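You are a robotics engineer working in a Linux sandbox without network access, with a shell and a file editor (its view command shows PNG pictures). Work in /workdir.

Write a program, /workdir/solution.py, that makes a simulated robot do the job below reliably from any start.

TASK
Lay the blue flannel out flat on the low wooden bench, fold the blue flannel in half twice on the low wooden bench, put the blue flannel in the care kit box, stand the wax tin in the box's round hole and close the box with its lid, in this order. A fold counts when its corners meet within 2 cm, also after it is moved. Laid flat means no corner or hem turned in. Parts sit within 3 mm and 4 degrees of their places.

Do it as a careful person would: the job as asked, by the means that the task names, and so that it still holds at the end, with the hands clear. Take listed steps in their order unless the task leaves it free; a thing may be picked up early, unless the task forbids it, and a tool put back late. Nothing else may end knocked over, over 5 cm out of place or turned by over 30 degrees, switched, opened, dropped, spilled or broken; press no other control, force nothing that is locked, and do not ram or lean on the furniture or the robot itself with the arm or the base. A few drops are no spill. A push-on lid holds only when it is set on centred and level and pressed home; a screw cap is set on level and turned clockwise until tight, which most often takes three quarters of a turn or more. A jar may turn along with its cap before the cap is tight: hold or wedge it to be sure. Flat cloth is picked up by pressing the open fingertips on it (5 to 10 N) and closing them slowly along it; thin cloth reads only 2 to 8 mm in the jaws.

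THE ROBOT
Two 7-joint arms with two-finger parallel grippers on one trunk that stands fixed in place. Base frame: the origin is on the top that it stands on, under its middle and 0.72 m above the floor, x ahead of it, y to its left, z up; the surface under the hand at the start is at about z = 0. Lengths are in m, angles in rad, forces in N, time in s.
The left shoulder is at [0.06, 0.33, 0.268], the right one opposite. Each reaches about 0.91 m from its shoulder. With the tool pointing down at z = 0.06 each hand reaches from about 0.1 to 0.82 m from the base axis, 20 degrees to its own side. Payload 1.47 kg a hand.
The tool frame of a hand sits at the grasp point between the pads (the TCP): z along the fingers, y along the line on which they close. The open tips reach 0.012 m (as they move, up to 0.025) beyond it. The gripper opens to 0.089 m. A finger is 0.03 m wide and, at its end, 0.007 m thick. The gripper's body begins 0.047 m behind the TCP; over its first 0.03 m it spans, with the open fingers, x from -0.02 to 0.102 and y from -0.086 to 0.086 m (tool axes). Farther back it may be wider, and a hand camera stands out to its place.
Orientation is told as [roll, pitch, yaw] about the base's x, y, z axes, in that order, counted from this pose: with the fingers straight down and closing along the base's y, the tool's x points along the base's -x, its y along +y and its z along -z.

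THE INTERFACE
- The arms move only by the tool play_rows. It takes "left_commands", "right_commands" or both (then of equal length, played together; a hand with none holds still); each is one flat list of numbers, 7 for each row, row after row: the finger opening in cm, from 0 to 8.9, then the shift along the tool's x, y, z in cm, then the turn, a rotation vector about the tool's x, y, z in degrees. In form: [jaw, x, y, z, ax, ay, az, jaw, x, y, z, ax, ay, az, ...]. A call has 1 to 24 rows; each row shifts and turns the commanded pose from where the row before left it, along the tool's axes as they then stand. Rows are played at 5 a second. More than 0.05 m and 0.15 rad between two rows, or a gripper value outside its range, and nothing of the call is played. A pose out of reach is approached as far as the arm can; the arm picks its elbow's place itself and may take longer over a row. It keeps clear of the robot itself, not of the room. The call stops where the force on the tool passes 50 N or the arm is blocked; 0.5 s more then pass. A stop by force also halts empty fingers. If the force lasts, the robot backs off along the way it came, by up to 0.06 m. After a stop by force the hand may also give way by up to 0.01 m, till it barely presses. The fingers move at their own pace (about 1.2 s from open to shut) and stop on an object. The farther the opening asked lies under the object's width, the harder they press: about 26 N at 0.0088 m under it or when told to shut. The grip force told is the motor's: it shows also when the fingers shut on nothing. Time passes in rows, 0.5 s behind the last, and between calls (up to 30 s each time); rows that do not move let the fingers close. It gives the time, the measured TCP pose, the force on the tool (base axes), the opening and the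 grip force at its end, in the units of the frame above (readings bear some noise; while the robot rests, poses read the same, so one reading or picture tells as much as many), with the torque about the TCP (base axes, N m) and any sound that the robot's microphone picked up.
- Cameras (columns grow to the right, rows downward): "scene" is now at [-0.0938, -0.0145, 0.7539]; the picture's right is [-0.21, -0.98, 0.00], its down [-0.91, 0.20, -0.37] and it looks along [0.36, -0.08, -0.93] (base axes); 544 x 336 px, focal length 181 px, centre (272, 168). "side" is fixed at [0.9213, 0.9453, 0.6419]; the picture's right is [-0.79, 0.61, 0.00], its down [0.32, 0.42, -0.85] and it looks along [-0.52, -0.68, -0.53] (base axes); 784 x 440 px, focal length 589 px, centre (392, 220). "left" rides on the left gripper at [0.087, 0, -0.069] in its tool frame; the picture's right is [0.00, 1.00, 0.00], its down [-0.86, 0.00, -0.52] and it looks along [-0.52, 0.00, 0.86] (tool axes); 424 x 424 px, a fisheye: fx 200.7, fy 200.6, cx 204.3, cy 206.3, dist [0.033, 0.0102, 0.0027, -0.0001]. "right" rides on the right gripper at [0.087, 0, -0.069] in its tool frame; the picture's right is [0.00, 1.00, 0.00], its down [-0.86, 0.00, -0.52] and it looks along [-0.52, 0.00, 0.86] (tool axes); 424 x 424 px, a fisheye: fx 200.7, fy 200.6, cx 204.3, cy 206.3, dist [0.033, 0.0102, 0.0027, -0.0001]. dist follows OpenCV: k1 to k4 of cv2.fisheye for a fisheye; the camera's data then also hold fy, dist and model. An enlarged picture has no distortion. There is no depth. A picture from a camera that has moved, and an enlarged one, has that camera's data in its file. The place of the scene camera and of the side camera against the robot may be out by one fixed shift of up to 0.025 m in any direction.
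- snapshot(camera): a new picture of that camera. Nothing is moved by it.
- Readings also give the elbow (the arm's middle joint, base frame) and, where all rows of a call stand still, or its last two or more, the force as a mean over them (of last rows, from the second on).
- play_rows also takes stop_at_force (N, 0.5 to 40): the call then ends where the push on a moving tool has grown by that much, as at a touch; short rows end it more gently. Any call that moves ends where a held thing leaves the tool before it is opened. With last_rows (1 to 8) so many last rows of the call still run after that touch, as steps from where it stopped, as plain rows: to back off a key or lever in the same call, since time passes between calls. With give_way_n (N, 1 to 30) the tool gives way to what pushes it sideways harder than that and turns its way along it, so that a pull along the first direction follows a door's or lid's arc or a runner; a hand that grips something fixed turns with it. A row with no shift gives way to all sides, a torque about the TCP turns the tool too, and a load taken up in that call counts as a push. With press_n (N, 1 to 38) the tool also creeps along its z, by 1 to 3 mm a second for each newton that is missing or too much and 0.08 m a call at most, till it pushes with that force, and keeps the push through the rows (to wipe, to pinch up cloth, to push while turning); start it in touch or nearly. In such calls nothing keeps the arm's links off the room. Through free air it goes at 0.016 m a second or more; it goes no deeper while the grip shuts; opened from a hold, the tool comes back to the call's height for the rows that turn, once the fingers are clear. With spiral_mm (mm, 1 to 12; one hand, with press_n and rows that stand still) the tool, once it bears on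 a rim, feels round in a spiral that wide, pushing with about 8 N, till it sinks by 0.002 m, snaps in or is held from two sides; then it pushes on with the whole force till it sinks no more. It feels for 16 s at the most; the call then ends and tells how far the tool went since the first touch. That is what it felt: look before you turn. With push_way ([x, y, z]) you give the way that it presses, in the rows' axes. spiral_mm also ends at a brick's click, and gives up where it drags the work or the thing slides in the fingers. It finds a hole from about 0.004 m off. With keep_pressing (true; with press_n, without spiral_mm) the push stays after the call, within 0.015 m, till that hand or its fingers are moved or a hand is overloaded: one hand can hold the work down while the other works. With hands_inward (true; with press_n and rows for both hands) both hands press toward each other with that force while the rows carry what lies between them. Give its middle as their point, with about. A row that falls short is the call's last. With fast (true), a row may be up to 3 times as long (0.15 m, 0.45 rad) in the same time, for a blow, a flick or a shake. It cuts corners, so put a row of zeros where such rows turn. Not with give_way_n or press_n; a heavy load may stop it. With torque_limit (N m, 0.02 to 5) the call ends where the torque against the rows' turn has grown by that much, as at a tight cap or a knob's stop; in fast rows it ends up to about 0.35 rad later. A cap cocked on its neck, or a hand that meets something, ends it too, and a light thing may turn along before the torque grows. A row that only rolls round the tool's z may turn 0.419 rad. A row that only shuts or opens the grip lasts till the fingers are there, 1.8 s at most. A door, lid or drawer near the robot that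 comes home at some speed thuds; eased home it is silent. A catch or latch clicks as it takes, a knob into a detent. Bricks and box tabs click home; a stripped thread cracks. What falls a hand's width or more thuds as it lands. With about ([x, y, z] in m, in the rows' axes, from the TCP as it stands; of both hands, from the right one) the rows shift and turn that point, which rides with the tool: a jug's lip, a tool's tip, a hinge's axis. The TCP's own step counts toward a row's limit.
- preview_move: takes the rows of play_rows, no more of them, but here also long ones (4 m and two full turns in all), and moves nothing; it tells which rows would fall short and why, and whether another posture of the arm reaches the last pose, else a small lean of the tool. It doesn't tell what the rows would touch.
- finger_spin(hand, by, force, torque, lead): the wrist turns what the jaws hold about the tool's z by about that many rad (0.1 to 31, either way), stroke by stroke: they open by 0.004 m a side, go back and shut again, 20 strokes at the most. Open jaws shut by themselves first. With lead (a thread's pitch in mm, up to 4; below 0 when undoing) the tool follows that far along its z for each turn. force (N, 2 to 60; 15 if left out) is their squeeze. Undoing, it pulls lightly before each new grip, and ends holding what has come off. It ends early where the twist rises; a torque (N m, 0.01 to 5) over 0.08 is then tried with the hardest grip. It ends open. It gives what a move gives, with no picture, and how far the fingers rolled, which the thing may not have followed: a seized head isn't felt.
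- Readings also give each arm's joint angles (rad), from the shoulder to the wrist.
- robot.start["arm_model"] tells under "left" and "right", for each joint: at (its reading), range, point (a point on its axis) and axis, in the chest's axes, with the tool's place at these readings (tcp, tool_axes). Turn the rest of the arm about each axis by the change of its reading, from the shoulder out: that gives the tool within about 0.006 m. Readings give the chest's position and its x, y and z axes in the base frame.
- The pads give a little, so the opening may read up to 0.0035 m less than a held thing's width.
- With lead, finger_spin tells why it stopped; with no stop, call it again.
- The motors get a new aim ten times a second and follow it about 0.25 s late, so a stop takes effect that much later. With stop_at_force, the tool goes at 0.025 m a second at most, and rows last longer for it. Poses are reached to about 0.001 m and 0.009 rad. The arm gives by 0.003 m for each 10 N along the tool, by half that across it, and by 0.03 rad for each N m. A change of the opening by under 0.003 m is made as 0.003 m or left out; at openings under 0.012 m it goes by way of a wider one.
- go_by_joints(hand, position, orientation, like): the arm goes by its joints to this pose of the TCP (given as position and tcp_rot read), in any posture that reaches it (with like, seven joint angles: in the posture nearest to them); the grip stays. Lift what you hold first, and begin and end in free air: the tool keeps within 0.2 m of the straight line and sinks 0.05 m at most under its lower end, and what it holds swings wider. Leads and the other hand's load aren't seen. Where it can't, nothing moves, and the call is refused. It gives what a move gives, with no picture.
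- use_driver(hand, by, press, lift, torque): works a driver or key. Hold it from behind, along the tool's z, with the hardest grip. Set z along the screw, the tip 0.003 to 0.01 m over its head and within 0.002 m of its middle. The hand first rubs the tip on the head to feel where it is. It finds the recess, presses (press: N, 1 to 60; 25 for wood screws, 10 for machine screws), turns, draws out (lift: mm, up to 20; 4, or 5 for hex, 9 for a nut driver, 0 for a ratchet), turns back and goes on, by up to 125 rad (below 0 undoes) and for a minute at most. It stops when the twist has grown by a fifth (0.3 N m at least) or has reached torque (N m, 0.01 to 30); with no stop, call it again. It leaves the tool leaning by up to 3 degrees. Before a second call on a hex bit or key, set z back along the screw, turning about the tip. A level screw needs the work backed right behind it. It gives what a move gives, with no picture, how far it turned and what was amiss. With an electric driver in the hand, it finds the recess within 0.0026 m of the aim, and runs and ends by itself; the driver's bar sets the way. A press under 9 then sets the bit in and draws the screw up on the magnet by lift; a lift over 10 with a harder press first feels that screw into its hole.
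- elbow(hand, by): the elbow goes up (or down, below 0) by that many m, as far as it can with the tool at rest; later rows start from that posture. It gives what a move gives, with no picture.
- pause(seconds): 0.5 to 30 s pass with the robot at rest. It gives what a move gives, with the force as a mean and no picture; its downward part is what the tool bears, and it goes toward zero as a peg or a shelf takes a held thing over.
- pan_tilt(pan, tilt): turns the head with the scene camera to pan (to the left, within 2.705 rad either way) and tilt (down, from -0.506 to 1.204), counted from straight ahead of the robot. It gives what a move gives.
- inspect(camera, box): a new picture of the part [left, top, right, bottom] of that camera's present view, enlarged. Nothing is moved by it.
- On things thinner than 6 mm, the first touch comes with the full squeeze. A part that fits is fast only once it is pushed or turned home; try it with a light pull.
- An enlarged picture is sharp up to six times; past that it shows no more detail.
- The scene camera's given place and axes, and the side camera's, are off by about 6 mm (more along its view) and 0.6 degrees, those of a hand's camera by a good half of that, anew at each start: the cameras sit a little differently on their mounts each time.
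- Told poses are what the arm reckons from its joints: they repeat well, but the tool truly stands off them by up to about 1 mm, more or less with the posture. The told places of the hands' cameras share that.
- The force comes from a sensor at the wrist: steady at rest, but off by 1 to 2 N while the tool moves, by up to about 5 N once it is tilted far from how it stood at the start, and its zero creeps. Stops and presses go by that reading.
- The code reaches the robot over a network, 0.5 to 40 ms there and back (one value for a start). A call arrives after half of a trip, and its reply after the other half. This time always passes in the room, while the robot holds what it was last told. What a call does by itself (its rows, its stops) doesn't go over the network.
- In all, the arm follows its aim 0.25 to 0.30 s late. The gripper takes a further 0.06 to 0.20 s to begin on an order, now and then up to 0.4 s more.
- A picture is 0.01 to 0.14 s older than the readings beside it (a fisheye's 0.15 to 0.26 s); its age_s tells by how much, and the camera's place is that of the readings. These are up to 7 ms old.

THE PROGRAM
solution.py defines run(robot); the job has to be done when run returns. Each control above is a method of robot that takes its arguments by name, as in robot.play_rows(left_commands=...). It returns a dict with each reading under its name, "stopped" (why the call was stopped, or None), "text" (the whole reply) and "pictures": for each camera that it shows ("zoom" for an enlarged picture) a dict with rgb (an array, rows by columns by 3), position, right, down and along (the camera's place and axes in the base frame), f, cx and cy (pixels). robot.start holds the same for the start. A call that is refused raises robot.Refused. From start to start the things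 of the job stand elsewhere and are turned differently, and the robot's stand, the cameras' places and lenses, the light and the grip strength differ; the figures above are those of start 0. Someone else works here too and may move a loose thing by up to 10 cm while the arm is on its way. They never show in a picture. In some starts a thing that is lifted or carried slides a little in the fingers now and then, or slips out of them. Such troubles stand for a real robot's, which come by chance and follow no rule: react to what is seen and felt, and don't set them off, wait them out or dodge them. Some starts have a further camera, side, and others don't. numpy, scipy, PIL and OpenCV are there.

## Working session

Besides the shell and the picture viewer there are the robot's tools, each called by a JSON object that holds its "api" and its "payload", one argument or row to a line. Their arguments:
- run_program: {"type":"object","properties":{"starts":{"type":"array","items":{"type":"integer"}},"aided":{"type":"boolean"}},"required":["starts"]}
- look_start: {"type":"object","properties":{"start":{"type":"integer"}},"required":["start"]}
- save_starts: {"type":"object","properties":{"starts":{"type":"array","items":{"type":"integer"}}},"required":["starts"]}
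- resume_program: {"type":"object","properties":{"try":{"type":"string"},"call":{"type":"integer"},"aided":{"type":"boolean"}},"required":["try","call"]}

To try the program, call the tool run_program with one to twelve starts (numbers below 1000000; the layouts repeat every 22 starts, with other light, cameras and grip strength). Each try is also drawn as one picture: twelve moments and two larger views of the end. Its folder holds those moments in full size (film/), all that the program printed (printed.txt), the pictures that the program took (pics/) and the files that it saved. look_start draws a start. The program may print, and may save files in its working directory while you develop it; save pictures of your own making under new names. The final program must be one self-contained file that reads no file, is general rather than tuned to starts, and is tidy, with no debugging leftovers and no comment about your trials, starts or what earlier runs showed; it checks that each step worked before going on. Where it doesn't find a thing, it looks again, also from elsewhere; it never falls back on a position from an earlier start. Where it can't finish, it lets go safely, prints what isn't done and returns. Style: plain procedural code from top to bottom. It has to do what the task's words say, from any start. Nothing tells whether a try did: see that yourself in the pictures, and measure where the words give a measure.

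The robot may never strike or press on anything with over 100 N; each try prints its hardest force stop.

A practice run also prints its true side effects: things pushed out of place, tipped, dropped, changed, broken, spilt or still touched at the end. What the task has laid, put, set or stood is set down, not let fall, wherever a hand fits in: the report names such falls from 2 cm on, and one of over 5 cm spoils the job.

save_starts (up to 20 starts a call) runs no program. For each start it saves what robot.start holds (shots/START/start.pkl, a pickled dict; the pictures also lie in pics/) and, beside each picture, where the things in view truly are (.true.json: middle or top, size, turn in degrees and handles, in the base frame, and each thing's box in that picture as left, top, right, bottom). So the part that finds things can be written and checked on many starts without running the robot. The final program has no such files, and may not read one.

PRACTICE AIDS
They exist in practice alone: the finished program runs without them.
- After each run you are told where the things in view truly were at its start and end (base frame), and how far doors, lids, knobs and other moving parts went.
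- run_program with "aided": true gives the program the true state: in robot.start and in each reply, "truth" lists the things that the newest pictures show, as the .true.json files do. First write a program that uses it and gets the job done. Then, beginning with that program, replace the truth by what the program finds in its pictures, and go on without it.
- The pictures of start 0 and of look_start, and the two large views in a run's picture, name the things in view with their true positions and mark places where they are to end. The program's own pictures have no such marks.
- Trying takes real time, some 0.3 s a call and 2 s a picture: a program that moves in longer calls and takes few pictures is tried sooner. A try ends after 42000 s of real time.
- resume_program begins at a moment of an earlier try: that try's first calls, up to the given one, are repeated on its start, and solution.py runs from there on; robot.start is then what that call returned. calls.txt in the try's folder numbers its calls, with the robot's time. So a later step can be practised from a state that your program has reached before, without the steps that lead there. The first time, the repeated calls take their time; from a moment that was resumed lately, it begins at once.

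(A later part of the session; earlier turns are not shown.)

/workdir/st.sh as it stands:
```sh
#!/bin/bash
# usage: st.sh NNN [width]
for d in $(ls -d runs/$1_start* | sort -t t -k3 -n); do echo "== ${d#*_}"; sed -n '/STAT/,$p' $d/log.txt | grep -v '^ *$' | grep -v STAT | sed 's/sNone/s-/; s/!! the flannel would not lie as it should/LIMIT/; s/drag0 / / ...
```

```bash
cd /workdir && ./st.sh 064 260
```

```text
== start88
 28s s- a0.28 [ 60 109] o0.28 z56: (l2* r3) tease l2(60,26):70 
 57s s- a0.36 [ 96 106] o0.37 z50: (l2* r3) (60,52)z0.1 l2.8 (60,60)z0.1 r2.8 span257 
 126s s- a0.96 D22/21 [279 280 287 289] o0.95 z15: hem0 301 lx:39/rx:39 
 148s s0 a1.00 D18/21 [287 291 294 295] o0.99 z9: diag 13 in45 pull11.2 
 169s s0 a1.00 D-3/0 [292 292 294 295] o1.00 z8: way-61 turn-15 tip0.35 l2.8/r2.8 sym-128,-130,126,132 l2.8/r2.8 
 212s s1 a0.51 [ 2 11] o0.51 z14: hem l way7 turn-22 tip0.55 l2.8/r4.0 sym128,-135,-133,127 l2.5/r4.3 sym132,-134,-131,131 l2.8/r3.7 sym134,-133,-132,133 l2.8/r3.1 
 305s s- a0.31 [81] o0.29 z30: L186 0(23 -15 z1) 1(20 -28 z1) 2(-35 31 z8) 3(-8 11 z1) !! the flannel doesn't lie neatly
== start89
 32s s- a0.30 [102 116] o0.29 z60: (l2* r3)drag37 tease l2(60,50):70 tease r3(60,30):54 share0.99 
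 71s s- a0.43 [125 140 208 212] o0.43 z45: (l2* r3) (60,60)z-0.2 l2.7 (60,60)z-0.4 r2.7 span257 
 142s s- a0.98 D14/14 [270 283 289 290] o0.96 z16: hem0 304 lx:41/rx:41 
 164s s0 a1.00 D21/19 [289 289 292 294] o0.99 z7: diag 13 in45 pull10.7 
 185s s0 a0.99 D-1/-2 [288 290 293 294] o0.99 z7: way-47 turn0 tip0.35 l2.7/r2.7 sym-130,-139,120,130 l2.7/r2.7 
 225s s- a0.53 [15 33] o0.53 z15: !! the flannel doesn't lie neatly
== start90
 31s s- a0.28 [ 88 100] o0.28 z64: (l2 r3*)drag10 tease l2(48,24):70 tease r3(60,44):58 share0.87 
 69s s- a0.31 [ 90 103] o0.32 z52: (l0* r3)drag82 (60,34)z0.8 l3.9 !! no second corner can be taken 
 144s s- a0.34 [ 69 161 163 181] o0.35 z45: (l2* r3) tease l2(28,16):70 
 169s s- a0.40 [ 74 163 205 235] o0.40 z41: (l2* r3) (28,60)z0.2 l7.4 (46,38)z0.2 r2.7 span257 
 244s s- a0.81 [209 278 284 292] o0.80 z29: (l1* r0) (60,60)z0.6 l2.7 (60,60)z0.3 r2.7 span245 
 314s s- a0.97 D5/7 [277 281 290 296] o0.97 z14: hem0 299 lx:40/rx:40 
 334s s0 a1.00 D10/12 [292 292 293 294] o1.00 z7: diag 13 in45 pull8.5 LIMIT
== start91
 31s s- a0.30 [ 97 108] o0.29 z58: (l2* r3)drag35 tease l2(60,30):70 tease r3(60,18):70 share0.62 
 66s s- a0.33 [117 119] o0.33 z58: (l2* rx)drag207 (32,52)z1.0 l2.7 (lx* r3) (60,56)z-0.4 r2.7 span257 
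 157s s- a0.88 D37/35 [259 269 286 288] o0.87 z23: hem0 296 lx:61/rx:61 
 183s s0 a0.99 D19/18 [285 287 292 294] o0.99 z7: diag 13 in45 pull10.3 
 204s s0 a1.00 D2/0 [288 291 293 294] o0.98 z7: way-46 turn0 tip0.35 l2.0/r2.7 sym-129,-139,115,130 !! the fingers got a poor bite 
 251s s- a0.98 D1/-0 [278 286 291 292] o0.97 z10: !! the flannel doesn't lie neatly
== start92
 32s s- a0.30 [101 109] o0.30 z57: (l2* r3) tease l2(60,50):70 
 61s s- a0.38 [107 113] o0.38 z46: (l2* r3) (60,52)z0.5 l2.8 (60,60)z0.4 r2.8 span257 
 128s s- a0.98 D18/14 [277 286 286 293] o0.98 z15: hem0 303 lx:42/rx:42 
 151s s0 a1.00 D17/16 [286 288 293 295] o0.97 z8: diag 13 in45 pull9.5 
 171s s0 a1.01 D1/-0 [289 293 295 295] o1.00 z7: way-53 turn-7 tip0.35 l2.8/r2.8 sym-130,-126,115,131 l2.8/r2.8 
 210s s1 a0.52 [3 6] o0.51 z12: hem l way4 turn-30 tip0.55 l2.4/r4.0 sym132,-125,-132,128 l3.6/r4.8 sym129,-119,-124,125 l3.6/r4.4 
 284s s2 a0.26 [16] o0.26 z24: L159 0(6 4 z4) 1(-1 1 z2) 2(-9 1 z1) 3(4 -6 z8) even-20 far70 l7.6 
    scooped w7.6 top35 0(6 4 z4) 1(-1 0 z2) 2(-10 0 z1) 3(4 -5 z8) 
    lifted w4.4 top49 0(6 4 z4) 1(-1 1 z2) 2(-10 1 z1) 3(4 -6 z8) 
 302s s2 a0.27 [16] o0.26 z22: L156 0(6 2 z4) 1(-0 1 z2) 2(-8 3 z1) 3(2 -6 z8) l6.4 
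    scooped w6.4 top31 0(6 2 z4) 1(-0 1 z2) 2(-8 2 z1) 3(2 -5 z8) 
    lifted w3.6 top56 0(6 2 z4) 1(-0 1 z3) 2(-6 1 z1) 3(1 -4 z7) 
 328s s3 a0.25 [10] o0.26 z29: L151 0(2 3 z9) 1(-2 1 z8) 2(-1 2 z6) 3(0 -7 z12)
== start93
 32s s- a0.28 [ 76 111] o0.28 z54: (l2* r3)drag34 tease r3(60,32):46 
 70s s- a0.31 [ 50 112] o0.30 z55: (l2* r3) (60,48)z0.3 l3.0 (52,60)z-0.6 r3.0 span245 
 136s s- a0.98 D23/16 [281 282 284 289] o0.96 z15: hem0 294 lx:37/rx:37 
 157s s0 a1.00 D21/20 [286 292 294 295] o0.99 z8: diag 13 in45 pull11.0 
 177s s0 a1.01 D0/-0 [291 293 295 295] o0.98 z6: way-53 turn-7 tip0.35 l3.0/r2.2 sym-128,-139,118,132 l3.0/r2.2 
 218s s- a0.54 [16 31] o0.54 z15: !! the flannel doesn't lie neatly
== start94
 34s s- a0.35 [ 89 111] o0.35 z52: (l2* rx)drag193 tease l2(60,30):70 
 62s s- a0.32 [ 89 111] o0.32 z53: (l2* rx)drag140 tease l2(28,52):70 
 90s s- a0.37 [101 103] o0.37 z46: (l2* rx)drag121 (36,60)z-0.3 l2.7 (lx* r3) (40,60)z0.1 r2.7 span245 
 176s s- a0.81 [201 274 284 285] o0.81 z23: (l1* r0) (60,60)z0.5 l2.7 (60,60)z0.3 r2.7 span245 
 242s s- a0.93 D20/21 [260 274 284 293] o0.92 z23: hem0 292 lx:54/rx:40 
 262s s0 a1.01 D13/16 [290 292 293 294] o1.00 z10: diag 13 in45 pull9.5 
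 280s s0 a0.98 D-7/-6 [286 288 290 290] o0.97 z9: way-49 turn-7 tip0.35 UNDER l2.7/r2.7 sym-128,-131,124,129 l2.7/r2.7 
 321s s1 a0.51 [3 4] o0.51 z11: hem l way-4 turn-45 tip0.55 l2.7/r3.2 sym132,-130,-129,129 l2.7/r4.1 sym141,-141,-134,134 l1.9/r4.3 sym138,-137,-133,131 !! the fingers got a poor bite 
 422s s- a0.48 [7 9] o0.48 z24: !! the flannel doesn't lie neatly
== start95
 31s s- a0.28 [ 73 106] o0.28 z55: (l2* r3) tease l2(60,26):70 
 59s s- a0.35 [ 87 106] o0.36 z50: (l2* r3) (60,40)z0.0 l2.7 (60,60)z0.3 r2.4 span257 
 126s s- a0.97 D18/19 [277 284 287 289] o0.95 z15: hem0 299 lx:41/rx:41 
 147s s0 a1.00 D21/22 [286 289 293 294] o0.99 z6: diag 13 in45 pull11.5 
 168s s0 a1.00 D1/-1 [289 291 293 295] o0.98 z7: way-53 turn-7 tip0.35 l2.7/r3.2 sym-128,-132,126,131 l2.7/r2.7 
 208s s1 a0.52 [4 4] o0.51 z9: hem l way13 turn-22 tip0.55 l3.2/r4.1 sym130,-131,-132,125 l4.4/r4.1 sym125,-131,-133,119 l4.4/r4.1 
 276s s2 a0.28 [22] o0.27 z27: L168 0(8 1 z2) 1(2 -4 z1) 2(-13 9 z4) 3(3 -6 z8) even-20 far120 l6.5 
    scooped w6.5 top38 0(8 -0 z1) 1(2 -4 z1) 2(-13 10 z4) 3(3 -6 z8) 
    lifted w4.1 top51 0(8 -0 z2) 1(3 -3 z1) 2(-13 10 z3) 3(2 -7 z8) 
 298s s2 a0.28 [25] o0.27 z21: L166 0(8 -0 z2) 1(3 -2 z1) 2(-11 12 z4) 3(-0 -10 z8) l10.4 
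    scooped w10.4 top32 0(8 -0 z2) 1(3 -3 z1) 2(-11 12 z4) 3(0 -9 z8) 
    lifted w10.0 top52 0(8 -0 z2) 1(4 -3 z1) 2(-10 12 z4) 3(-2 -9 z8) 
 324s s3 a0.27 [32] o0.27 z37: L160 0(9 3 z7) 1(6 1 z6) 2(-8 14 z6) 3(-6 -18 z13)
== start96
 32s s- a0.33 [ 95 110] o0.33 z54: (l2* r3) tease l2(60,30):58 
 61s s- a0.37 [108 115] o0.37 z52: (l2* r3) (60,38)z0.5 l2.7 (60,60)z-0.1 r2.7 span262 
 136s s- a0.89 [237 278 280 293] o0.88 z28: hem0 292 lx:79/rx:63 
 164s s- a0.99 D33/23 [286 286 287 292] o0.98 z11: diag 13 in45 pull11.8 
 184s s- a1.00 D9/0 [284 286 292 293] o0.98 z11: hem1 293 lx:0/rx:29 
 203s s- a1.00 D12/3 [283 287 291 294] o0.99 z11: diag 1x in45 pull5.5 
 223s s- a1.00 D11/1 [285 287 290 291] o0.99 z11: way-51 turn-7 tip0.35 l2.7/r2.7 sym-131,-140,118,122 l2.7/r2.7 
 264s s- a0.53 [27 31] o0.53 z15: !! the flannel doesn't lie neatly
== start97
 30s s- a0.30 [ 95 109] o0.30 z62: (l2* r3)drag24 tease l2(38,32):70 
 59s s- a0.36 [106 108] o0.36 z47: (l2* r3) (60,56)z0.3 l2.4 (60,60)z-0.5 r2.4 span257 
 121s s- a0.97 D20/18 [273 285 287 293] o0.96 z13: hem0 300 lx:31/rx:46 
 147s s0 a0.99 D22/20 [286 287 293 296] o0.99 z7: diag 13 in45 pull10.9 
 166s s0 a1.01 D2/1 [291 293 294 294] o0.99 z8: diag 13 in45 pull4.9 
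 187s s0 a1.00 D-2/-3 [290 292 293 294] o0.98 z8: way-50 turn-7 tip0.35 l2.9/r2.9 sym-129,-132,125,131 l2.9/r2.9 
 227s s1 a0.52 [1 4] o0.51 z12: hem l way-5 turn-45 tip0.55 l4.0/r4.0 sym129,-132,-130,129 l2.9/r4.0 
 273s s- a0.29 [42] o0.28 z31: L176 0(17 -9 z2) 1(12 -10 z1) 2(-19 13 z2) 3(-9 6 z5) !! the flannel doesn't lie neatly
== start98
 28s s- a0.33 [ 96 108] o0.32 z53: (l2 r3*) tease l2(44,36):70 tease r3(60,46):70 share0.50 
 66s s- a0.35 [109 114] o0.34 z47: (l2* r3) (52,42)z-0.9 l11.8 (60,44)z-0.5 r2.3 span237 
 127s s- a0.85 D23/24 [252 274 287 292] o0.84 z31: hem0 281 lx:63/rx:63 
 150s s- a0.95 D22/24 [273 289 292 295] o0.95 z18: hem1 275 lx:40/rx:40 
 171s s0 a1.00 D13/15 [290 293 294 295] o0.99 z7: diag 13 in45 pull9.3 
 190s s0 a0.99 D-2/-1 [291 293 293 294] o0.98 z7: way-64 turn-15 tip0.35 l3.0/r2.7 sym-129,-133,124,131 l2.7/r2.7 
 229s s1 a0.52 [2 5] o0.51 z11: hem l way3 turn-22 tip0.55 l4.6/r4.2 sym131,-133,-132,128 l4.6/r4.2 
 273s s2 a0.27 [16] o0.27 z22: L158 0(5 2 z2) 1(4 -5 z1) 2(-9 4 z2) 3(0 -2 z8) even-20 far120 l7.6 
    scooped w7.6 top22 0(5 3 z1) 1(4 -5 z1) 2(-9 4 z1) 3(1 -2 z8) 
    lifted w4.6 top49 0(5 1 z2) 1(4 -4 z1) 2(-9 5 z2) 3(-0 -3 z8) 
 290s s2 a0.27 [14] o0.27 z18: L157 0(5 0 z3) 1(3 -4 z1) 2(-7 6 z2) 3(-1 -2 z8) l10.3 
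    scooped w10.3 top22 0(4 1 z2) 1(4 -4 z1) 2(-7 6 z2) 3(-1 -3 z8) 
    lifted w9.9 top48 0(6 -0 z3) 1(5 -4 z1) 2(-4 6 z2) 3(-7 -1 z8) 
 316s s3 a0.26 [20] o0.26 z32: L158 0(7 -0 z8) 1(7 -4 z7) 2(-2 4 z7) 3(-12 -0 z13)
== start99
 33s s- a0.30 [ 78 107] o0.30 z55: (l2* r3) tease l2(60,34):70 
 61s s- a0.38 [103 105] o0.38 z47: (l2* r3) (60,60)z-0.4 l2.9 (60,60)z0.4 r2.9 span257 
 134s s- a0.98 D22/14 [280 286 286 293] o0.97 z15: hem0 304 lx:40/rx:40 
 156s s0 a1.00 D17/15 [286 289 293 296] o1.00 z7: diag 13 in45 pull9.4 
 175s s0 a1.02 D4/2 [291 295 295 296] o0.99 z7: diag 13 in45 pull5.0 
 194s s0 a1.01 D-1/-5 [290 293 294 296] o0.99 z8: way-60 turn-15 tip0.35 l3.2/r2.5 sym-130,-132,126,131 l2.9/r2.5 
 235s s1 a0.52 [2 5] o0.52 z11: hem l way-7 turn-38 tip0.55 l4.7/r3.6 sym131,-133,-132,130 l4.7/r3.6 
 273s s2 a0.27 [16] o0.26 z22: L156 0(6 3 z2) 1(1 -3 z1) 2(-9 -2 z1) 3(1 2 z9) even15 far100 l5.1 
    scooped w5.1 top25 0(7 2 z2) 1(1 -2 z1) 2(-9 -2 z1) 3(1 2 z8) 
    lifted w4.4 top50 0(7 2 z3) 1(3 -2 z2) 2(-8 -1 z1) 3(-2 1 z8) 
 292s s2 a0.26 [25] o0.26 z24: L156 0(5 8 z3) 1(1 3 z2) 2(-7 5 z1) 3(1 -16 z9) l5.5 
    scooped w5.5 top24 0(5 7 z3) 1(0 3 z2) 2(-6 6 z1) 3(1 -16 z9) 
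    lifted w4.4 top51 0(5 7 z3) 1(0 3 z2) 2(-6 6 z1) 3(1 -16 z9) 
 318s s3 a0.26 [28] o0.26 z30: L155 0(5 4 z9) 1(1 4 z7) 2(-3 9 z7) 3(-4 -17 z14)
```

```bash
cd /workdir && ls runs | sed 's/_start.*//' | uniq -c | tail -30; for n in 053 056 058 059; do echo "#### $n"; ./st.sh $n 220 | grep -E "==|way|s2|s3|s1|!!" | grep -v -E "tease|span" | cut -c1-200; done | head -220
```

```text
      1 035
      1 036
     12 037
     12 038
     12 039
     12 040
      1 041
      1 042
     12 043
     12 044
     12 045
     12 046
     12 047
     12 048
      1 049
      1 050
      1 051
      1 052
     12 053
      1 054
      1 055
     12 056
      1 057
      1 058
     12 059
      1 060
      1 061
      1 062
      1 063
     12 064
#### 053
== start26
 147s s0 a1.00 D-2/-3 [289 293 294 295] o0.99 z7: way-52 turn-7 tip0.35 l2.7/r2.7 sym-130,-132,126,130 l2.7/r2.7 
 186s s1 a0.52 [1 4] o0.51 z11: hem l way8 turn-30 tip0.55 r4.3 l4.9 sym129,-117,-119,122 l4.1/r4.1 
 236s s2 a0.28 [27] o0.27 z26: 0(9 1 z1) 1(8 -9 z1) 2(-14 6 z1) 3(-3 2 z7) dress5  F-0.5 
 250s s2 a0.28 [27] o0.27 z25: 0(8 1 z1) 1(8 -10 z1) 2(-14 5 z1) 3(-2 3 z5) l4.1 l3.5 l3.5 
 280s s2 a0.26 [20] o0.27 z35: 0(8 2 z7) 1(8 -8 z6) 2(-7 4 z9) 3(-9 2 z11) dress4  F-0.8 LIMIT
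== start27
== start28
== start29
 164s s0 a1.02 D-1/1 [291 293 296 296] o1.00 z7: way-57 turn-15 tip0.35 l3.2/r2.8 sym-129,-130,126,133 l2.8/r2.8 
 203s s1 a0.53 [1 3] o0.52 z7: hem l way11 turn-22 tip0.55 r4.4 l2.4 sym145,-142,-133,134 l4.4 sym132,-130,-119,121 l4.4/r4.4 
== start30
 192s s0 a1.00 D4/-2 [290 292 293 293] o0.99 z10: way-52 turn-15 tip0.35 l2.4/r2.8 sym-131,-132,129,128 l2.4/r2.8 
 231s s1 a0.52 [ 6 12] o0.51 z13: hem l way8 turn-30 tip0.55 r2.8 l2.8 sym137,-147,-134,129 l4.0 sym119,-133,-118,110 l4.0/r2.8 
== start31
 169s s0 a1.01 D2/1 [290 294 295 296] o1.00 z7: way-53 turn-15 tip0.35 l2.8/r2.4 sym-130,-129,128,130 l2.8/r2.4 
 209s s1 a0.52 [1 6] o0.51 z11: hem l way6 turn-30 tip0.55 r4.0 l4.4 sym135,-131,-131,133 l4.4/r4.0 
 260s s2 a0.28 [17] o0.27 z22: 0(5 1 z2) 1(4 -7 z1) 2(-8 5 z1) 3(-1 1 z7) dress5  F0.0 
 274s s2 a0.28 [18] o0.27 z20: 0(5 1 z2) 1(4 -8 z1) 2(-9 5 z1) 3(-0 2 z5) l8.0 l4.0 l4.0 
 300s s2 a0.26 [12] o0.25 z19: 0(2 1 z9) 1(1 -4 z7) 2(-4 6 z6) 3(1 -3 z13) dress5  F-0.2 LIMIT
== start32
 233s s0 a1.01 D-3/-1 [294 294 294 296] o1.00 z8: way-58 turn-15 tip0.35 l2.9/r2.9 sym-128,-132,128,132 l2.9/r2.9 
 272s s1 a0.52 [2 2] o0.51 z12: hem l way2 turn-30 tip0.55 r3.2 l2.9 sym145,-145,-131,132 l3.5 sym131,-131,-119,117 l3.5/r3.2 
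== start33
 176s s0 a1.01 D1/1 [290 294 296 296] o1.00 z7: way-58 turn-15 tip0.35 l2.7/r2.7 sym-130,-130,127,131 l2.7/r2.7 
 215s s1 a0.52 [2 4] o0.51 z10: hem l way10 turn-22 tip0.55 r4.4 l2.7 sym143,-140,-134,134 l4.4 sym131,-124,-115,120 l4.4/r4.4 
== start34
 199s s0 a1.02 D-1/-1 [291 293 294 297] o0.99 z6: way-58 turn-15 tip0.35 l2.8/r2.8 sym-130,-132,127,133 l2.8/r2.8 
 239s s1 a0.53 [4 7] o0.51 z12: hem l way10 turn-22 tip0.55 r2.8 l3.8 sym135,-129,-119,132 l3.8/r2.8 
 288s s- a0.28 [27] o0.27 z25: 0(8 -2 z2) 1(5 -6 z1) 2(-16 9 z5) 3(3 -1 z7) askew0.0/1.1 peel-174/105 skim l2.8/r6.3 skim r0.0 skim r1.8 skim r3.5 !! stopped in row 7 (right hand): the held thing left
== start35
 174s s0 a1.01 D-1/-0 [290 295 295 295] o1.00 z6: way-56 turn-15 tip0.35 l2.9/r2.9 sym-131,-128,126,131 l2.9/r2.9 
 215s s1 a0.52 [2 4] o0.51 z10: hem l way12 turn-22 tip0.55 r3.6 l5.6 sym134,-133,-132,130 l5.2/r3.2 
 258s s2 a0.27 [16] o0.27 z16: 0(4 4 z2) 1(5 -7 z1) 2(-10 -1 z1) 3(0 4 z6) dress5  F0.2 
 271s s2 a0.27 [16] o0.27 z16: 0(5 4 z2) 1(5 -7 z1) 2(-10 -1 z1) 3(-0 5 z5) l10.1 l3.2 l4.0 
 299s s2 a0.27 [20] o0.27 z29: 0(7 4 z8) 1(6 -5 z7) 2(-2 -4 z6) 3(-11 5 z11) dress4  F0.1 LIMIT
== start36
 165s s0 a1.02 D-2/-2 [289 294 295 296] o1.00 z6: way-51 turn-7 tip0.35 l3.2/r2.9 sym-129,-129,127,132 l2.9/r2.9 
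 205s s1 a0.52 [2 4] o0.51 z10: hem l way3 turn-38 tip0.55 r3.6 l4.0 sym134,-131,-117,132 l4.0/r3.2 
== start37
 217s s0 a1.01 D-0/-2 [290 293 294 294] o1.00 z7: way-65 turn-22 tip0.35 l3.2/r2.9 sym-130,-131,126,130 l2.9/r2.9 
 257s s1 a0.52 [2 4] o0.52 z11: hem l way9 turn-15 tip0.55 r4.7 l4.3 sym135,-129,-117,132 l4.0/r4.3 
#### 056
== start44
 174s s0 a1.00 D-4/-1 [288 293 294 294] o0.99 z8: way-61 turn-15 tip0.35 l2.7/r2.7 sym-129,-129,125,131 l2.7/r2.7 
 214s s1 a0.51 [2 4] o0.51 z12: hem l way7 turn-22 tip0.55 l3.2/r4.8 sym129,-132,-130,127 l3.2/r3.6 sym128,-131,-129,126 l2.4/r4.4 sym124,-128,-127,123 !! the fingers got a poor bite 
== start45
 176s s0 a1.01 D-1/-2 [290 291 293 293] o0.99 z7: way-53 turn-7 tip0.35 l3.0/r4.9 sym-128,-130,128,131 l2.7/r2.3 
 216s s1 a0.52 [2 5] o0.51 z11: hem l way-8 turn-45 tip0.55 l4.2/r4.6 sym131,-132,-131,129 l4.2/r4.6 
== start48
 180s s0 a1.00 D1/0 [289 292 294 295] o0.99 z8: way-54 turn-7 tip0.35 l2.8/r2.8 sym-129,-128,128,131 l2.8/r2.8 
 220s s1 a0.52 [1 5] o0.51 z10: hem l way13 turn-22 tip0.55 l4.8/r3.1 sym132,-132,-134,128 l4.8/r3.1 
== start51
 190s s0 a1.01 D-2/-3 [290 293 295 296] o0.98 z7: way-52 turn-7 tip0.35 l2.9/r2.9 sym-128,-130,127,133 l2.9/r2.9 
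 230s s1 a0.52 [2 4] o0.51 z10: hem l way8 turn-30 tip0.55 l3.2/r3.6 sym129,-137,-129,128 l2.9/r3.6 sym122,-142,-135,122 l2.3/r4.4 sym134,-148,-132,132 !! the fingers got a poor bite 
== start52
 178s s0 a0.99 D-2/-3 [290 290 292 292] o0.98 z7: way-49 turn-7 tip0.35 l2.8/r2.8 sym-130,-132,127,129 l2.8/r2.8 
 219s s1 a0.51 [4 6] o0.51 z12: hem l way3 turn-38 tip0.55 l4.4/r3.6 sym133,-132,-130,127 l4.4/r3.6 
 270s s2 a0.27 [9] o0.27 z17: 0(5 -2 z3) 1(1 2 z3) 2(-3 1 z1) 3(-3 -1 z8) dress5  F1.5 
 283s s2 a0.27 [8] o0.27 z17: 0(5 -2 z3) 1(1 1 z3) 2(-3 -0 z1) 3(-3 1 z5) l10.8 l10.4 l10.8 
 308s s2 a0.26 [24] o0.27 z29: 0(9 2 z8) 1(4 5 z7) 2(-4 7 z6) 3(-9 -15 z12) dress5  F0.5 LIMIT
== start53
 160s s0 a1.01 D-0/-1 [289 292 294 296] o0.99 z7: way-54 turn-15 tip0.35 l2.9/r2.9 sym-128,-129,126,131 l2.9/r2.9 
 204s s1 a0.53 [2 6] o0.51 z11: hem l way-9 turn-45 tip0.55 l4.4/r5.2 sym133,-131,-133,129 l4.4/r4.0 
 254s s2 a0.28 [17] o0.27 z23: 0(5 3 z1) 1(4 -8 z1) 2(-8 4 z2) 3(-1 2 z7) dress5  F0.1 
== start55
 188s s0 a1.01 D-1/-3 [289 294 296 296] o1.00 z8: way-59 turn-15 tip0.35 l2.2/r3.0 sym-132,-129,127,130 l2.2/r3.0 
 229s s1 a0.52 [2 6] o0.51 z13: hem l way-6 turn-38 tip0.55 l4.8/r3.7 sym130,-132,-130,130 l4.8/r3.3 
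 277s s2 a0.27 [16] o0.27 z18: 0(5 1 z4) 1(4 -7 z2) 2(-8 4 z2) 3(-2 2 z8) dress5  F-0.5 
 291s s2 a0.27 [16] o0.27 z17: 0(5 1 z3) 1(4 -7 z2) 2(-8 3 z2) 3(-1 3 z6) l10.0 l3.7 l3.7 
 319s s2 a0.25 [15] o0.26 z30: 0(6 1 z10) 1(3 -3 z8) 2(-2 4 z9) 3(-8 -1 z13) dress4  F-0.4 LIMIT
== start56
 162s s- a0.90 [231 284 292 295] o0.88 z30: refused !! the right hand fell short 
 296s s0 a1.02 D4/0 [293 294 294 296] o0.99 z9: way-58 turn-15 tip0.35 l2.7/r2.7 sym-131,-129,130,130 l2.7/r2.7 LIMIT
== start57
 175s s0 a1.00 D-1/-3 [289 293 295 296] o0.99 z7: way-52 turn-7 tip0.35 l3.9/r2.9 sym-130,-131,125,131 l2.3/r2.9 
 214s s1 a0.52 [2 4] o0.51 z10: hem l way9 turn-30 tip0.55 l4.4/r3.9 sym129,-134,-133,130 l4.4/r3.9 
 265s s2 a0.27 [16] o0.27 z22: 0(6 1 z3) 1(3 -1 z2) 2(-10 -0 z1) 3(0 0 z8) dress5  F-0.2 
 278s s2 a0.27 [16] o0.27 z22: 0(6 1 z3) 1(3 -2 z2) 2(-10 -1 z1) 3(0 2 z6) l11.2 l10.9 l10.9 
== start60
 171s s0 a1.00 D-0/0 [290 291 293 293] o0.98 z7: way-54 turn-15 tip0.35 l2.8/r2.8 sym-131,-128,127,130 l2.8/r2.8 
 211s s1 a0.52 [2 6] o0.51 z9: hem l way5 turn-30 tip0.55 l3.2/r3.2 sym128,-132,-133,126 l2.4/r3.6 sym130,-129,-128,128 l3.6/r4.8 sym131,-131,-130,129 l3.6/r4.3 
== start61
 246s s- a0.97 D42/28 [280 280 281 290] o0.96 z15: (l2* rx)drag31 (60,60)z0.4 l2.7 (lx* r1) refused !! the right hand was stopped on its way: the right hand fell short LIMIT
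== start63
 131s s0 a1.00 D-3/-4 [291 292 296 296] o1.00 z7: way-53 turn-7 tip0.35 l2.8/r2.8 sym-132,-132,127,130 l2.8/r2.8 
 172s s1 a0.52 [4 8] o0.51 z13: hem l way8 turn-30 tip0.55 l2.5/r3.6 sym128,-133,-131,129 l4.8/r3.1 sym132,-133,-131,132 l4.8/r3.1 
 243s s2 a0.27 [19] o0.27 z22: 0(7 0 z2) 1(4 -4 z1) 2(-11 3 z1) 3(0 1 z8) dress5  F0.3 
 257s s2 a0.27 [19] o0.27 z22: 0(7 0 z2) 1(4 -4 z1) 2(-11 3 z1) 3(1 1 z7) l4.5 l3.1 l3.1 
 284s s2 a0.26 [14] o0.26 z35: 0(7 -1 z8) 1(5 -4 z7) 2(-6 4 z6) 3(-5 0 z13) dress5  F0.4 LIMIT
#### 058
== start13
 257s s2 a0.27 [17] o0.26 z22: 0(6 2 z2) 1(4 -3 z1) 2(-11 2 z1) 3(1 -1 z8) l3.6 l3.2 l3.2 
 280s s2 a0.26 [8] o0.26 z23: 0(3 1 z9) 1(1 -4 z8) 2(1 3 z7) 3(-4 -0 z12)
#### 059
== start68
 332s s0 a1.01 D-3/-3 [292 292 293 296] o1.00 z8: way128 turn-7 tip0.35 l2.4/r2.8 sym-129,-129,131,132 l2.4/r2.8 
 373s s1 a0.52 [2 3] o0.51 z12: hem r way-7 turn-45 tip0.55 r3.6/l4.0 sym129,-132,-134,129 l4.0/r3.6 
 416s s2 a0.28 [28] o0.27 z27: 0(7 -2 z8) 1(-20 5 z9) 2(5 -3 z4) 3(7 -1 z6) dress5 
 431s s- a0.28 [28] o0.27 z28: 0(7 -0 z7) 1(-20 5 z8) 2(5 -4 z3) 3(7 -1 z5) !! the flannel doesn't lie neatly 
 433s s2 a0.27 [28] o0.27 z28: askew0.0/1.1 peel174/104 skim l5.6/r5.2 skim l0.0/r6.4 skim l6.0/r4.4 skim l0.4 !! the fingers caught nothing 
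== start69
 290s s0 a0.99 D-3/-6 [287 290 291 293] o0.97 z10: way134 turn0 tip0.35 l2.7/r2.7 sym-118,-129,131,136 l2.7/r2.7 
 328s s- a0.53 [17 29] o0.52 z15: !! the flannel doesn't lie neatly 
 586s s0 a1.02 D-0/1 [295 296 296 296] o1.00 z6: way-44 turn0 tip0.35 l2.7/r2.7 sym-131,-130,130,131 l2.7/r2.7 
 629s s1 a0.52 [2 2] o0.53 z11: hem l way-7 turn-53 tip0.55 l3.3/r3.9 sym132,-131,-131,129 l4.8/r3.6 sym132,-134,-134,130 l4.8/r3.3 
 697s s2 a0.27 [29] o0.26 z21: 0(6 8 z6) 1(1 4 z1) 2(-12 -14 z1) 3(5 2 z10) dress5 
 710s s2 a0.27 [32] o0.27 z19: 0(7 8 z3) 1(1 3 z1) 2(-13 -17 z1) 3(6 7 z6) l6.0 l3.9 l3.9 
 740s s3 a0.26 [16] o0.26 z21: 0(3 2 z14) 1(0 0 z6) 2(-6 3 z6) 3(3 -4 z17) dress5 
 753s s3 a0.27 [16] o0.27 z24: 0(4 4 z10) 1(-2 -4 z6) 2(-8 -1 z6) 3(6 2 z13) @755
 l51.6 held x8.1 z-15.0 s1.20/1.09 !! the tin has slid in the fingers l51.3 held x0.4 z-13.0 s1.07/1.09 touch8.4 spiral-0.4 top37.2 tin off1.9 @818
 lid z11.5 t0.6 l24.0 held x-1.1 z0.5 a-0.0 s1.00 touch0.5 lid z49.4 t0.4 top48.1 pressed48.1 @867
== start71
 177s s0 a1.02 D1/-1 [290 294 294 295] o1.00 z8: way-50 turn-7 tip0.35 l3.0/r3.0 sym-129,-129,129,132 l3.0/r3.0 
 215s s1 a0.53 [5 8] o0.51 z10: hem l way17 turn-22 tip0.55 l3.7/r3.7 sym130,-132,-132,128 l3.7/r3.7 
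 261s s- a0.28 [29] o0.27 z28: 0(9 -0 z2) 1(7 -7 z1) 2(-17 9 z4) 3(2 -2 z12) !! the flannel doesn't lie neatly 
 548s s0 a1.02 D0/-2 [293 293 294 296] o0.98 z8: way-53 turn-7 tip0.35 l3.0/r3.0 sym131,129,-131,-131 l3.0/r3.0 
 586s s1 a0.52 [4 5] o0.51 z11: hem l way6 turn-30 tip0.55 l4.8/r4.4 sym-133,128,132,-132 l4.8/r4.1 
 631s s2 a0.27 [13] o0.27 z21: 0(-6 1 z1) 1(-1 0 z10) 2(7 -1 z3) 3(1 -0 z3) dress5 
 644s s2 a0.27 [14] o0.27 z20: 0(-7 1 z1) 1(0 1 z7) 2(6 -1 z2) 3(0 -0 z2) l6.3 l4.1 l4.1 
 670s s3 a0.26 [14] o0.26 z24: 0(-1 4 z6) 1(-4 -4 z17) 2(5 -0 z14) 3(1 1 z11) dress4 
 682s s3 a0.26 [10] o0.26 z24: 0(-2 3 z6) 1(-2 -2 z15) 2(4 -1 z13) 3(0 1 z11) @684
 l10.4 !! the fingers missed l51.4 held x-0.0 z-13.0 s1.07/1.10 touch0.6 top36.5 tin off2.0 @778
 refused !! the left hand was stopped on its way: the left hand fell short refused lid z11.1 t0.4 l24.1 !! stopped in row 21 (left hand): the held thing left the tool;  lid z11.1 t0.4 l24.1 held x-0.3
== start72
 278s s0 a1.01 D1/-1 [294 295 296 296] o1.00 z5: way-51 turn-15 tip0.35 UNDER l3.2/r3.2 sym131,-132,-132,128 l3.2/r2.7 
 318s s1 a0.52 [4 5] o0.51 z12: hem l way-6 turn-45 tip0.55 l4.1/r4.3 sym131,130,-135,-131 l4.1/r4.3 
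 364s s2 a0.28 [22] o0.27 z28: 0(4 1 z5) 1(6 -4 z3) 2(4 -1 z1) 3(-14 4 z1) dress5 
 379s s2 a0.28 [22] o0.27 z27: 0(4 1 z6) 1(6 -5 z3) 2(4 -1 z1) 3(-14 4 z1) l6.5 l3.5 l3.5 
 407s s3 a0.26 [6] o0.25 z26: 0(-1 2 z12) 1(1 -4 z10) 2(2 1 z7) 3(-2 1 z6) dress5 
 421s s3 a0.27 [12] o0.27 z25: 0(0 8 z11) 1(2 -3 z9) 2(1 -3 z7) 3(-3 -2 z6) @423
 l51.6 held x5.7 z-13.0 s1.23/0.97 !! the tin has slid in the fingers l51.6 held x-0.4 z-13.0 s1.15/1.07 touch0.5 top37.1 tin off1.0 @485
== start76
 250s s0 a0.99 D-1/2 [289 289 291 292] o0.98 z8: way-60 turn-15 tip0.35 l2.9/r2.9 sym-130,-131,128,130 l2.9/r2.9 
 290s s1 a0.51 [4 6] o0.51 z10: hem l way8 turn-22 tip0.55 l4.3/r3.1 sym130,-133,-131,126 l4.3/r3.1 
 335s s- a0.27 [16] o0.26 z22: 0(7 1 z2) 1(2 -2 z1) 2(-9 4 z1) 3(0 -4 z7) !! the flannel doesn't lie neatly 
 337s s2 a0.27 [16] o0.26 z22: askew0.0/1.1 peel-174/103 skim l3.1/r0.0 skim r0.0 skim r6.5 skim r1.2 !! the fingers caught nothing 
 688s s- a0.42 [ 25 111] o0.42 z26: askew0.0/1.1 peel34/206 skim l0.5/r2.4 skim l1.7 skim l0.7 skim l0.0 !! the fingers caught nothing LIMIT
== start78
 381s s0 a1.00 D-1/-6 [288 292 294 295] o0.99 z11: way124 turn-7 tip0.35 l2.9/r2.9 sym-129,-127,131,130 l2.9/r2.9 
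 422s s1 a0.52 [3 9] o0.51 z13: hem r way-3 turn-38 tip0.55 r2.9/l3.5 sym128,-127,-132,129 r3.2/l4.0 sym127,-129,-134,129 r2.9/l4.0 sym130,-130,-136,133 l4.0/r2.4 
 518s s- a0.29 [59] o0.29 z25: 0(-10 16 z9) 1(-24 19 z1) 2(17 -22 z1) 3(18 -13 z5) !! the flannel doesn't lie neatly 
 687s s0 a1.02 D7/0 [291 291 292 295] o1.00 z13: way-56 turn-15 tip0.35 l2.9/r2.9 sym128,130,-131,-130 l2.9/r2.9 
 726s s1 a0.53 [ 7 25] o0.51 z14: hem l way11 turn-22 tip0.55 l2.9/r4.0 sym-131,125,131,-119 l4.8/r4.0 sym-134,129,134,-119 l4.8/r4.0 
 796s s- a0.28 [25] o0.26 z20: 0(-8 6 z1) 1(3 4 z18) 2(13 2 z11) 3(-8 -12 z8) !! the flannel doesn't lie neatly LIMIT
== start80
 159s s0 a1.00 D2/-1 [290 293 294 294] o0.99 z6: way-47 turn0 tip0.35 l3.1/r2.9 sym-130,-131,126,129 l2.9/r2.9 
 199s s1 a0.52 [1 4] o0.51 z11: hem l way-2 turn-45 tip0.55 l3.9/r4.4 sym130,-133,-133,129 l3.9/r4.4 
 245s s- a0.28 [27] o0.27 z29: 0(9 -1 z2) 1(6 -6 z1) 2(-16 8 z2) 3(0 -1 z8) !! the flannel doesn't lie neatly 
 560s s0 a1.00 D8/6 [290 291 293 295] o0.98 z11: way133 turn0 tip0.35 l2.9/r2.9 sym-130,126,133,-129 l2.9/r2.9 
 600s s1 a0.52 [2 3] o0.50 z14: hem r way-9 turn-53 tip0.55 r6.0/l3.6 sym-135,-134,128,123 l3.6/r4.4 
 644s s- a0.28 [20] o0.27 z15: 0(-11 3 z2) 1(5 -4 z5) 2(7 1 z8) 3(-2 0 z8) !! the flannel doesn't lie neatly 
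== start81
 262s s0 a1.00 D4/-3 [289 293 294 296] o0.99 z10: way-59 turn-15 tip0.35 l2.3/r2.7 sym-131,-128,130,130 l2.3/r2.7 
 301s s1 a0.51 [ 5 12] o0.51 z12: hem l way-6 turn-38 tip0.55 l4.9/r4.6 sym131,-133,-132,124 l4.6/r4.2 
 344s s2 a0.27 [19] o0.26 z22: 0(7 3 z1) 1(4 -9 z1) 2(-10 5 z4) 3(-2 1 z14) dress5 
 359s s2 a0.27 [19] o0.26 z22: 0(7 3 z1) 1(4 -9 z1) 2(-10 5 z4) 3(-1 2 z13) l5.7 l4.2 l3.4 
 384s s3 a0.26 [15] o0.26 z28: 0(4 3 z9) 1(2 -6 z8) 2(1 3 z6) 3(-7 -0 z18) dress4 
 399s s3 a0.26 [16] o0.26 z28: 0(4 3 z9) 1(2 -7 z8) 2(1 3 z6) 3(-7 2 z19) @401
 l52.1 !! stopped in row 19 (left hand): the held thing left the tool;  !! stopped in row 4 (left hand): the force on the tool changed by as much as was asked;  l50.9 held x0.7 z-15.0 s1.01/1.03 touch
 lid z11.5 t0.6 l23.9 held x1.0 z-1.1 a0.0 s1.00 touch0.7 lid z48.6 t0.3 top47.1 pressed47.1 @533
== start83
 463s s0 a1.01 D1/-6 [289 292 294 297] o0.99 z11: way135 turn0 tip0.35 l2.8/r2.8 sym-132,-131,129,125 l2.8/r2.8 
 503s s1 a0.52 [ 5 11] o0.53 z11: hem r way-8 turn-53 tip0.55 r2.8/l4.0 sym128,-133,-132,130 r3.6/l3.6 sym129,-135,-134,129 l3.6/r3.6 
 573s s2 a0.28 [77] o0.26 z27: 0(19 7 z12) 1(-54 -17 z1) 2(16 5 z1) 3(19 6 z1) dress5 
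 590s s2 a0.28 [78] o0.27 z27: 0(18 7 z9) 1(-54 -18 z1) 2(16 5 z1) 3(20 5 z1) l4.0 l4.0 l3.6 
 616s s3 a0.25 [14] o0.26 z20: 0(-3 1 z18) 1(-3 3 z6) 2(3 -3 z6) 3(2 -1 z8) dress5 
 631s s3 a0.26 [14] o0.26 z21: 0(-0 4 z17) 1(-4 1 z6) 2(2 -4 z6) 3(2 -1 z7) @633
 l0.0 !! the fingers missed l51.2 held x0.7 z-13.0 s1.09/1.07 touch-0.2 top36.8 tin off1.0 @724
== start84
 276s s0 a0.98 D-9/-7 [285 288 291 292] o0.98 z9: way126 turn-7 tip0.35 l3.6/r2.8 sym-117,-123,133,137 l2.5/r2.8 
 316s s- a0.52 [13 25] o0.51 z15: !! the flannel doesn't lie neatly 
 443s s- a0.87 D10/2 [241 254 296 297] o0.88 z8: (l1* rx)drag424 (60,60)z1.0 l2.8 !! no second corner can be taken 
== start86
 187s s0 a1.00 D1/-0 [288 292 293 294] o0.99 z8: way-52 turn-7 tip0.35 l2.9/r2.9 sym-130,-132,125,129 l2.9/r2.9 
 227s s1 a0.52 [2 4] o0.51 z10: hem l way-8 turn-45 tip0.55 l4.7/r3.2 sym130,-131,-132,129 l4.7/r3.2 
 265s s2 a0.27 [18] o0.27 z20: 0(7 1 z2) 1(3 -3 z1) 2(-11 5 z3) 3(1 -3 z9) dress5 
 278s s2 a0.27 [18] o0.27 z19: 0(6 0 z2) 1(3 -4 z1) 2(-11 5 z3) 3(2 -1 z7) l6.1 l4.0 l3.6 
 303s s3 a0.26 [11] o0.26 z24: 0(4 0 z9) 1(2 -3 z8) 2(1 2 z7) 3(-7 1 z12) dress5 
 317s s3 a0.26 [9] o0.26 z22: 0(3 -0 z9) 1(1 -4 z8) 2(-0 2 z7) 3(-4 3 z10) @319
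 l51.1 held x0.7 z-13.0 s1.05/0.84 touch0.5 top36.1 tin off1.8 @359
 lid z11.5 t1.0 l23.9 held x0.9 z-0.6 a-0.1 s1.00 touch0.2 lid z48.7 t0.7 top47.2 pressed47.2 @409
== start87
 152s s0 a1.01 D-1/1 [289 293 297 297] o1.00 z7: way-56 turn-7 tip0.35 l2.9/r2.9 sym-129,-128,129,134 l2.9/r2.9 
 192s s1 a0.52 [3 6] o0.51 z11: hem l way11 turn-22 tip0.55 l4.1/r4.1 sym131,-132,-133,129 l4.1/r4.1 
 239s s2 a0.27 [17] o0.27 z16: 0(7 0 z2) 1(1 -4 z1) 2(-10 5 z1) 3(2 -1 z8) dress5 
 253s s2 a0.27 [17] o0.27 z16: 0(6 -0 z2) 1(1 -4 z1) 2(-10 5 z1) 3(2 -0 z8) l6.4 l4.1 l4.1 
 282s s3 a0.25 [16] o0.26 z26: 0(4 3 z9) 1(0 0 z7) 2(-3 6 z7) 3(-2 -9 z13) dress4 
 295s s3 a0.26 [14] o0.26 z25: 0(4 2 z9) 1(0 -0 z7) 2(-3 5 z7) 3(-1 -7 z13) @297
 l50.8 held x-0.7 z-11.0 s1.04/1.07 touch9.3 spiral-0.3 top36.0 tin off2.9 @346
 lid z11.1 t0.1 l24.1 held x-0.6 z2.6 a-0.1 s1.00 touch0.1 lid z49.4 t0.1 top46.8 pressed46.8 @393
```

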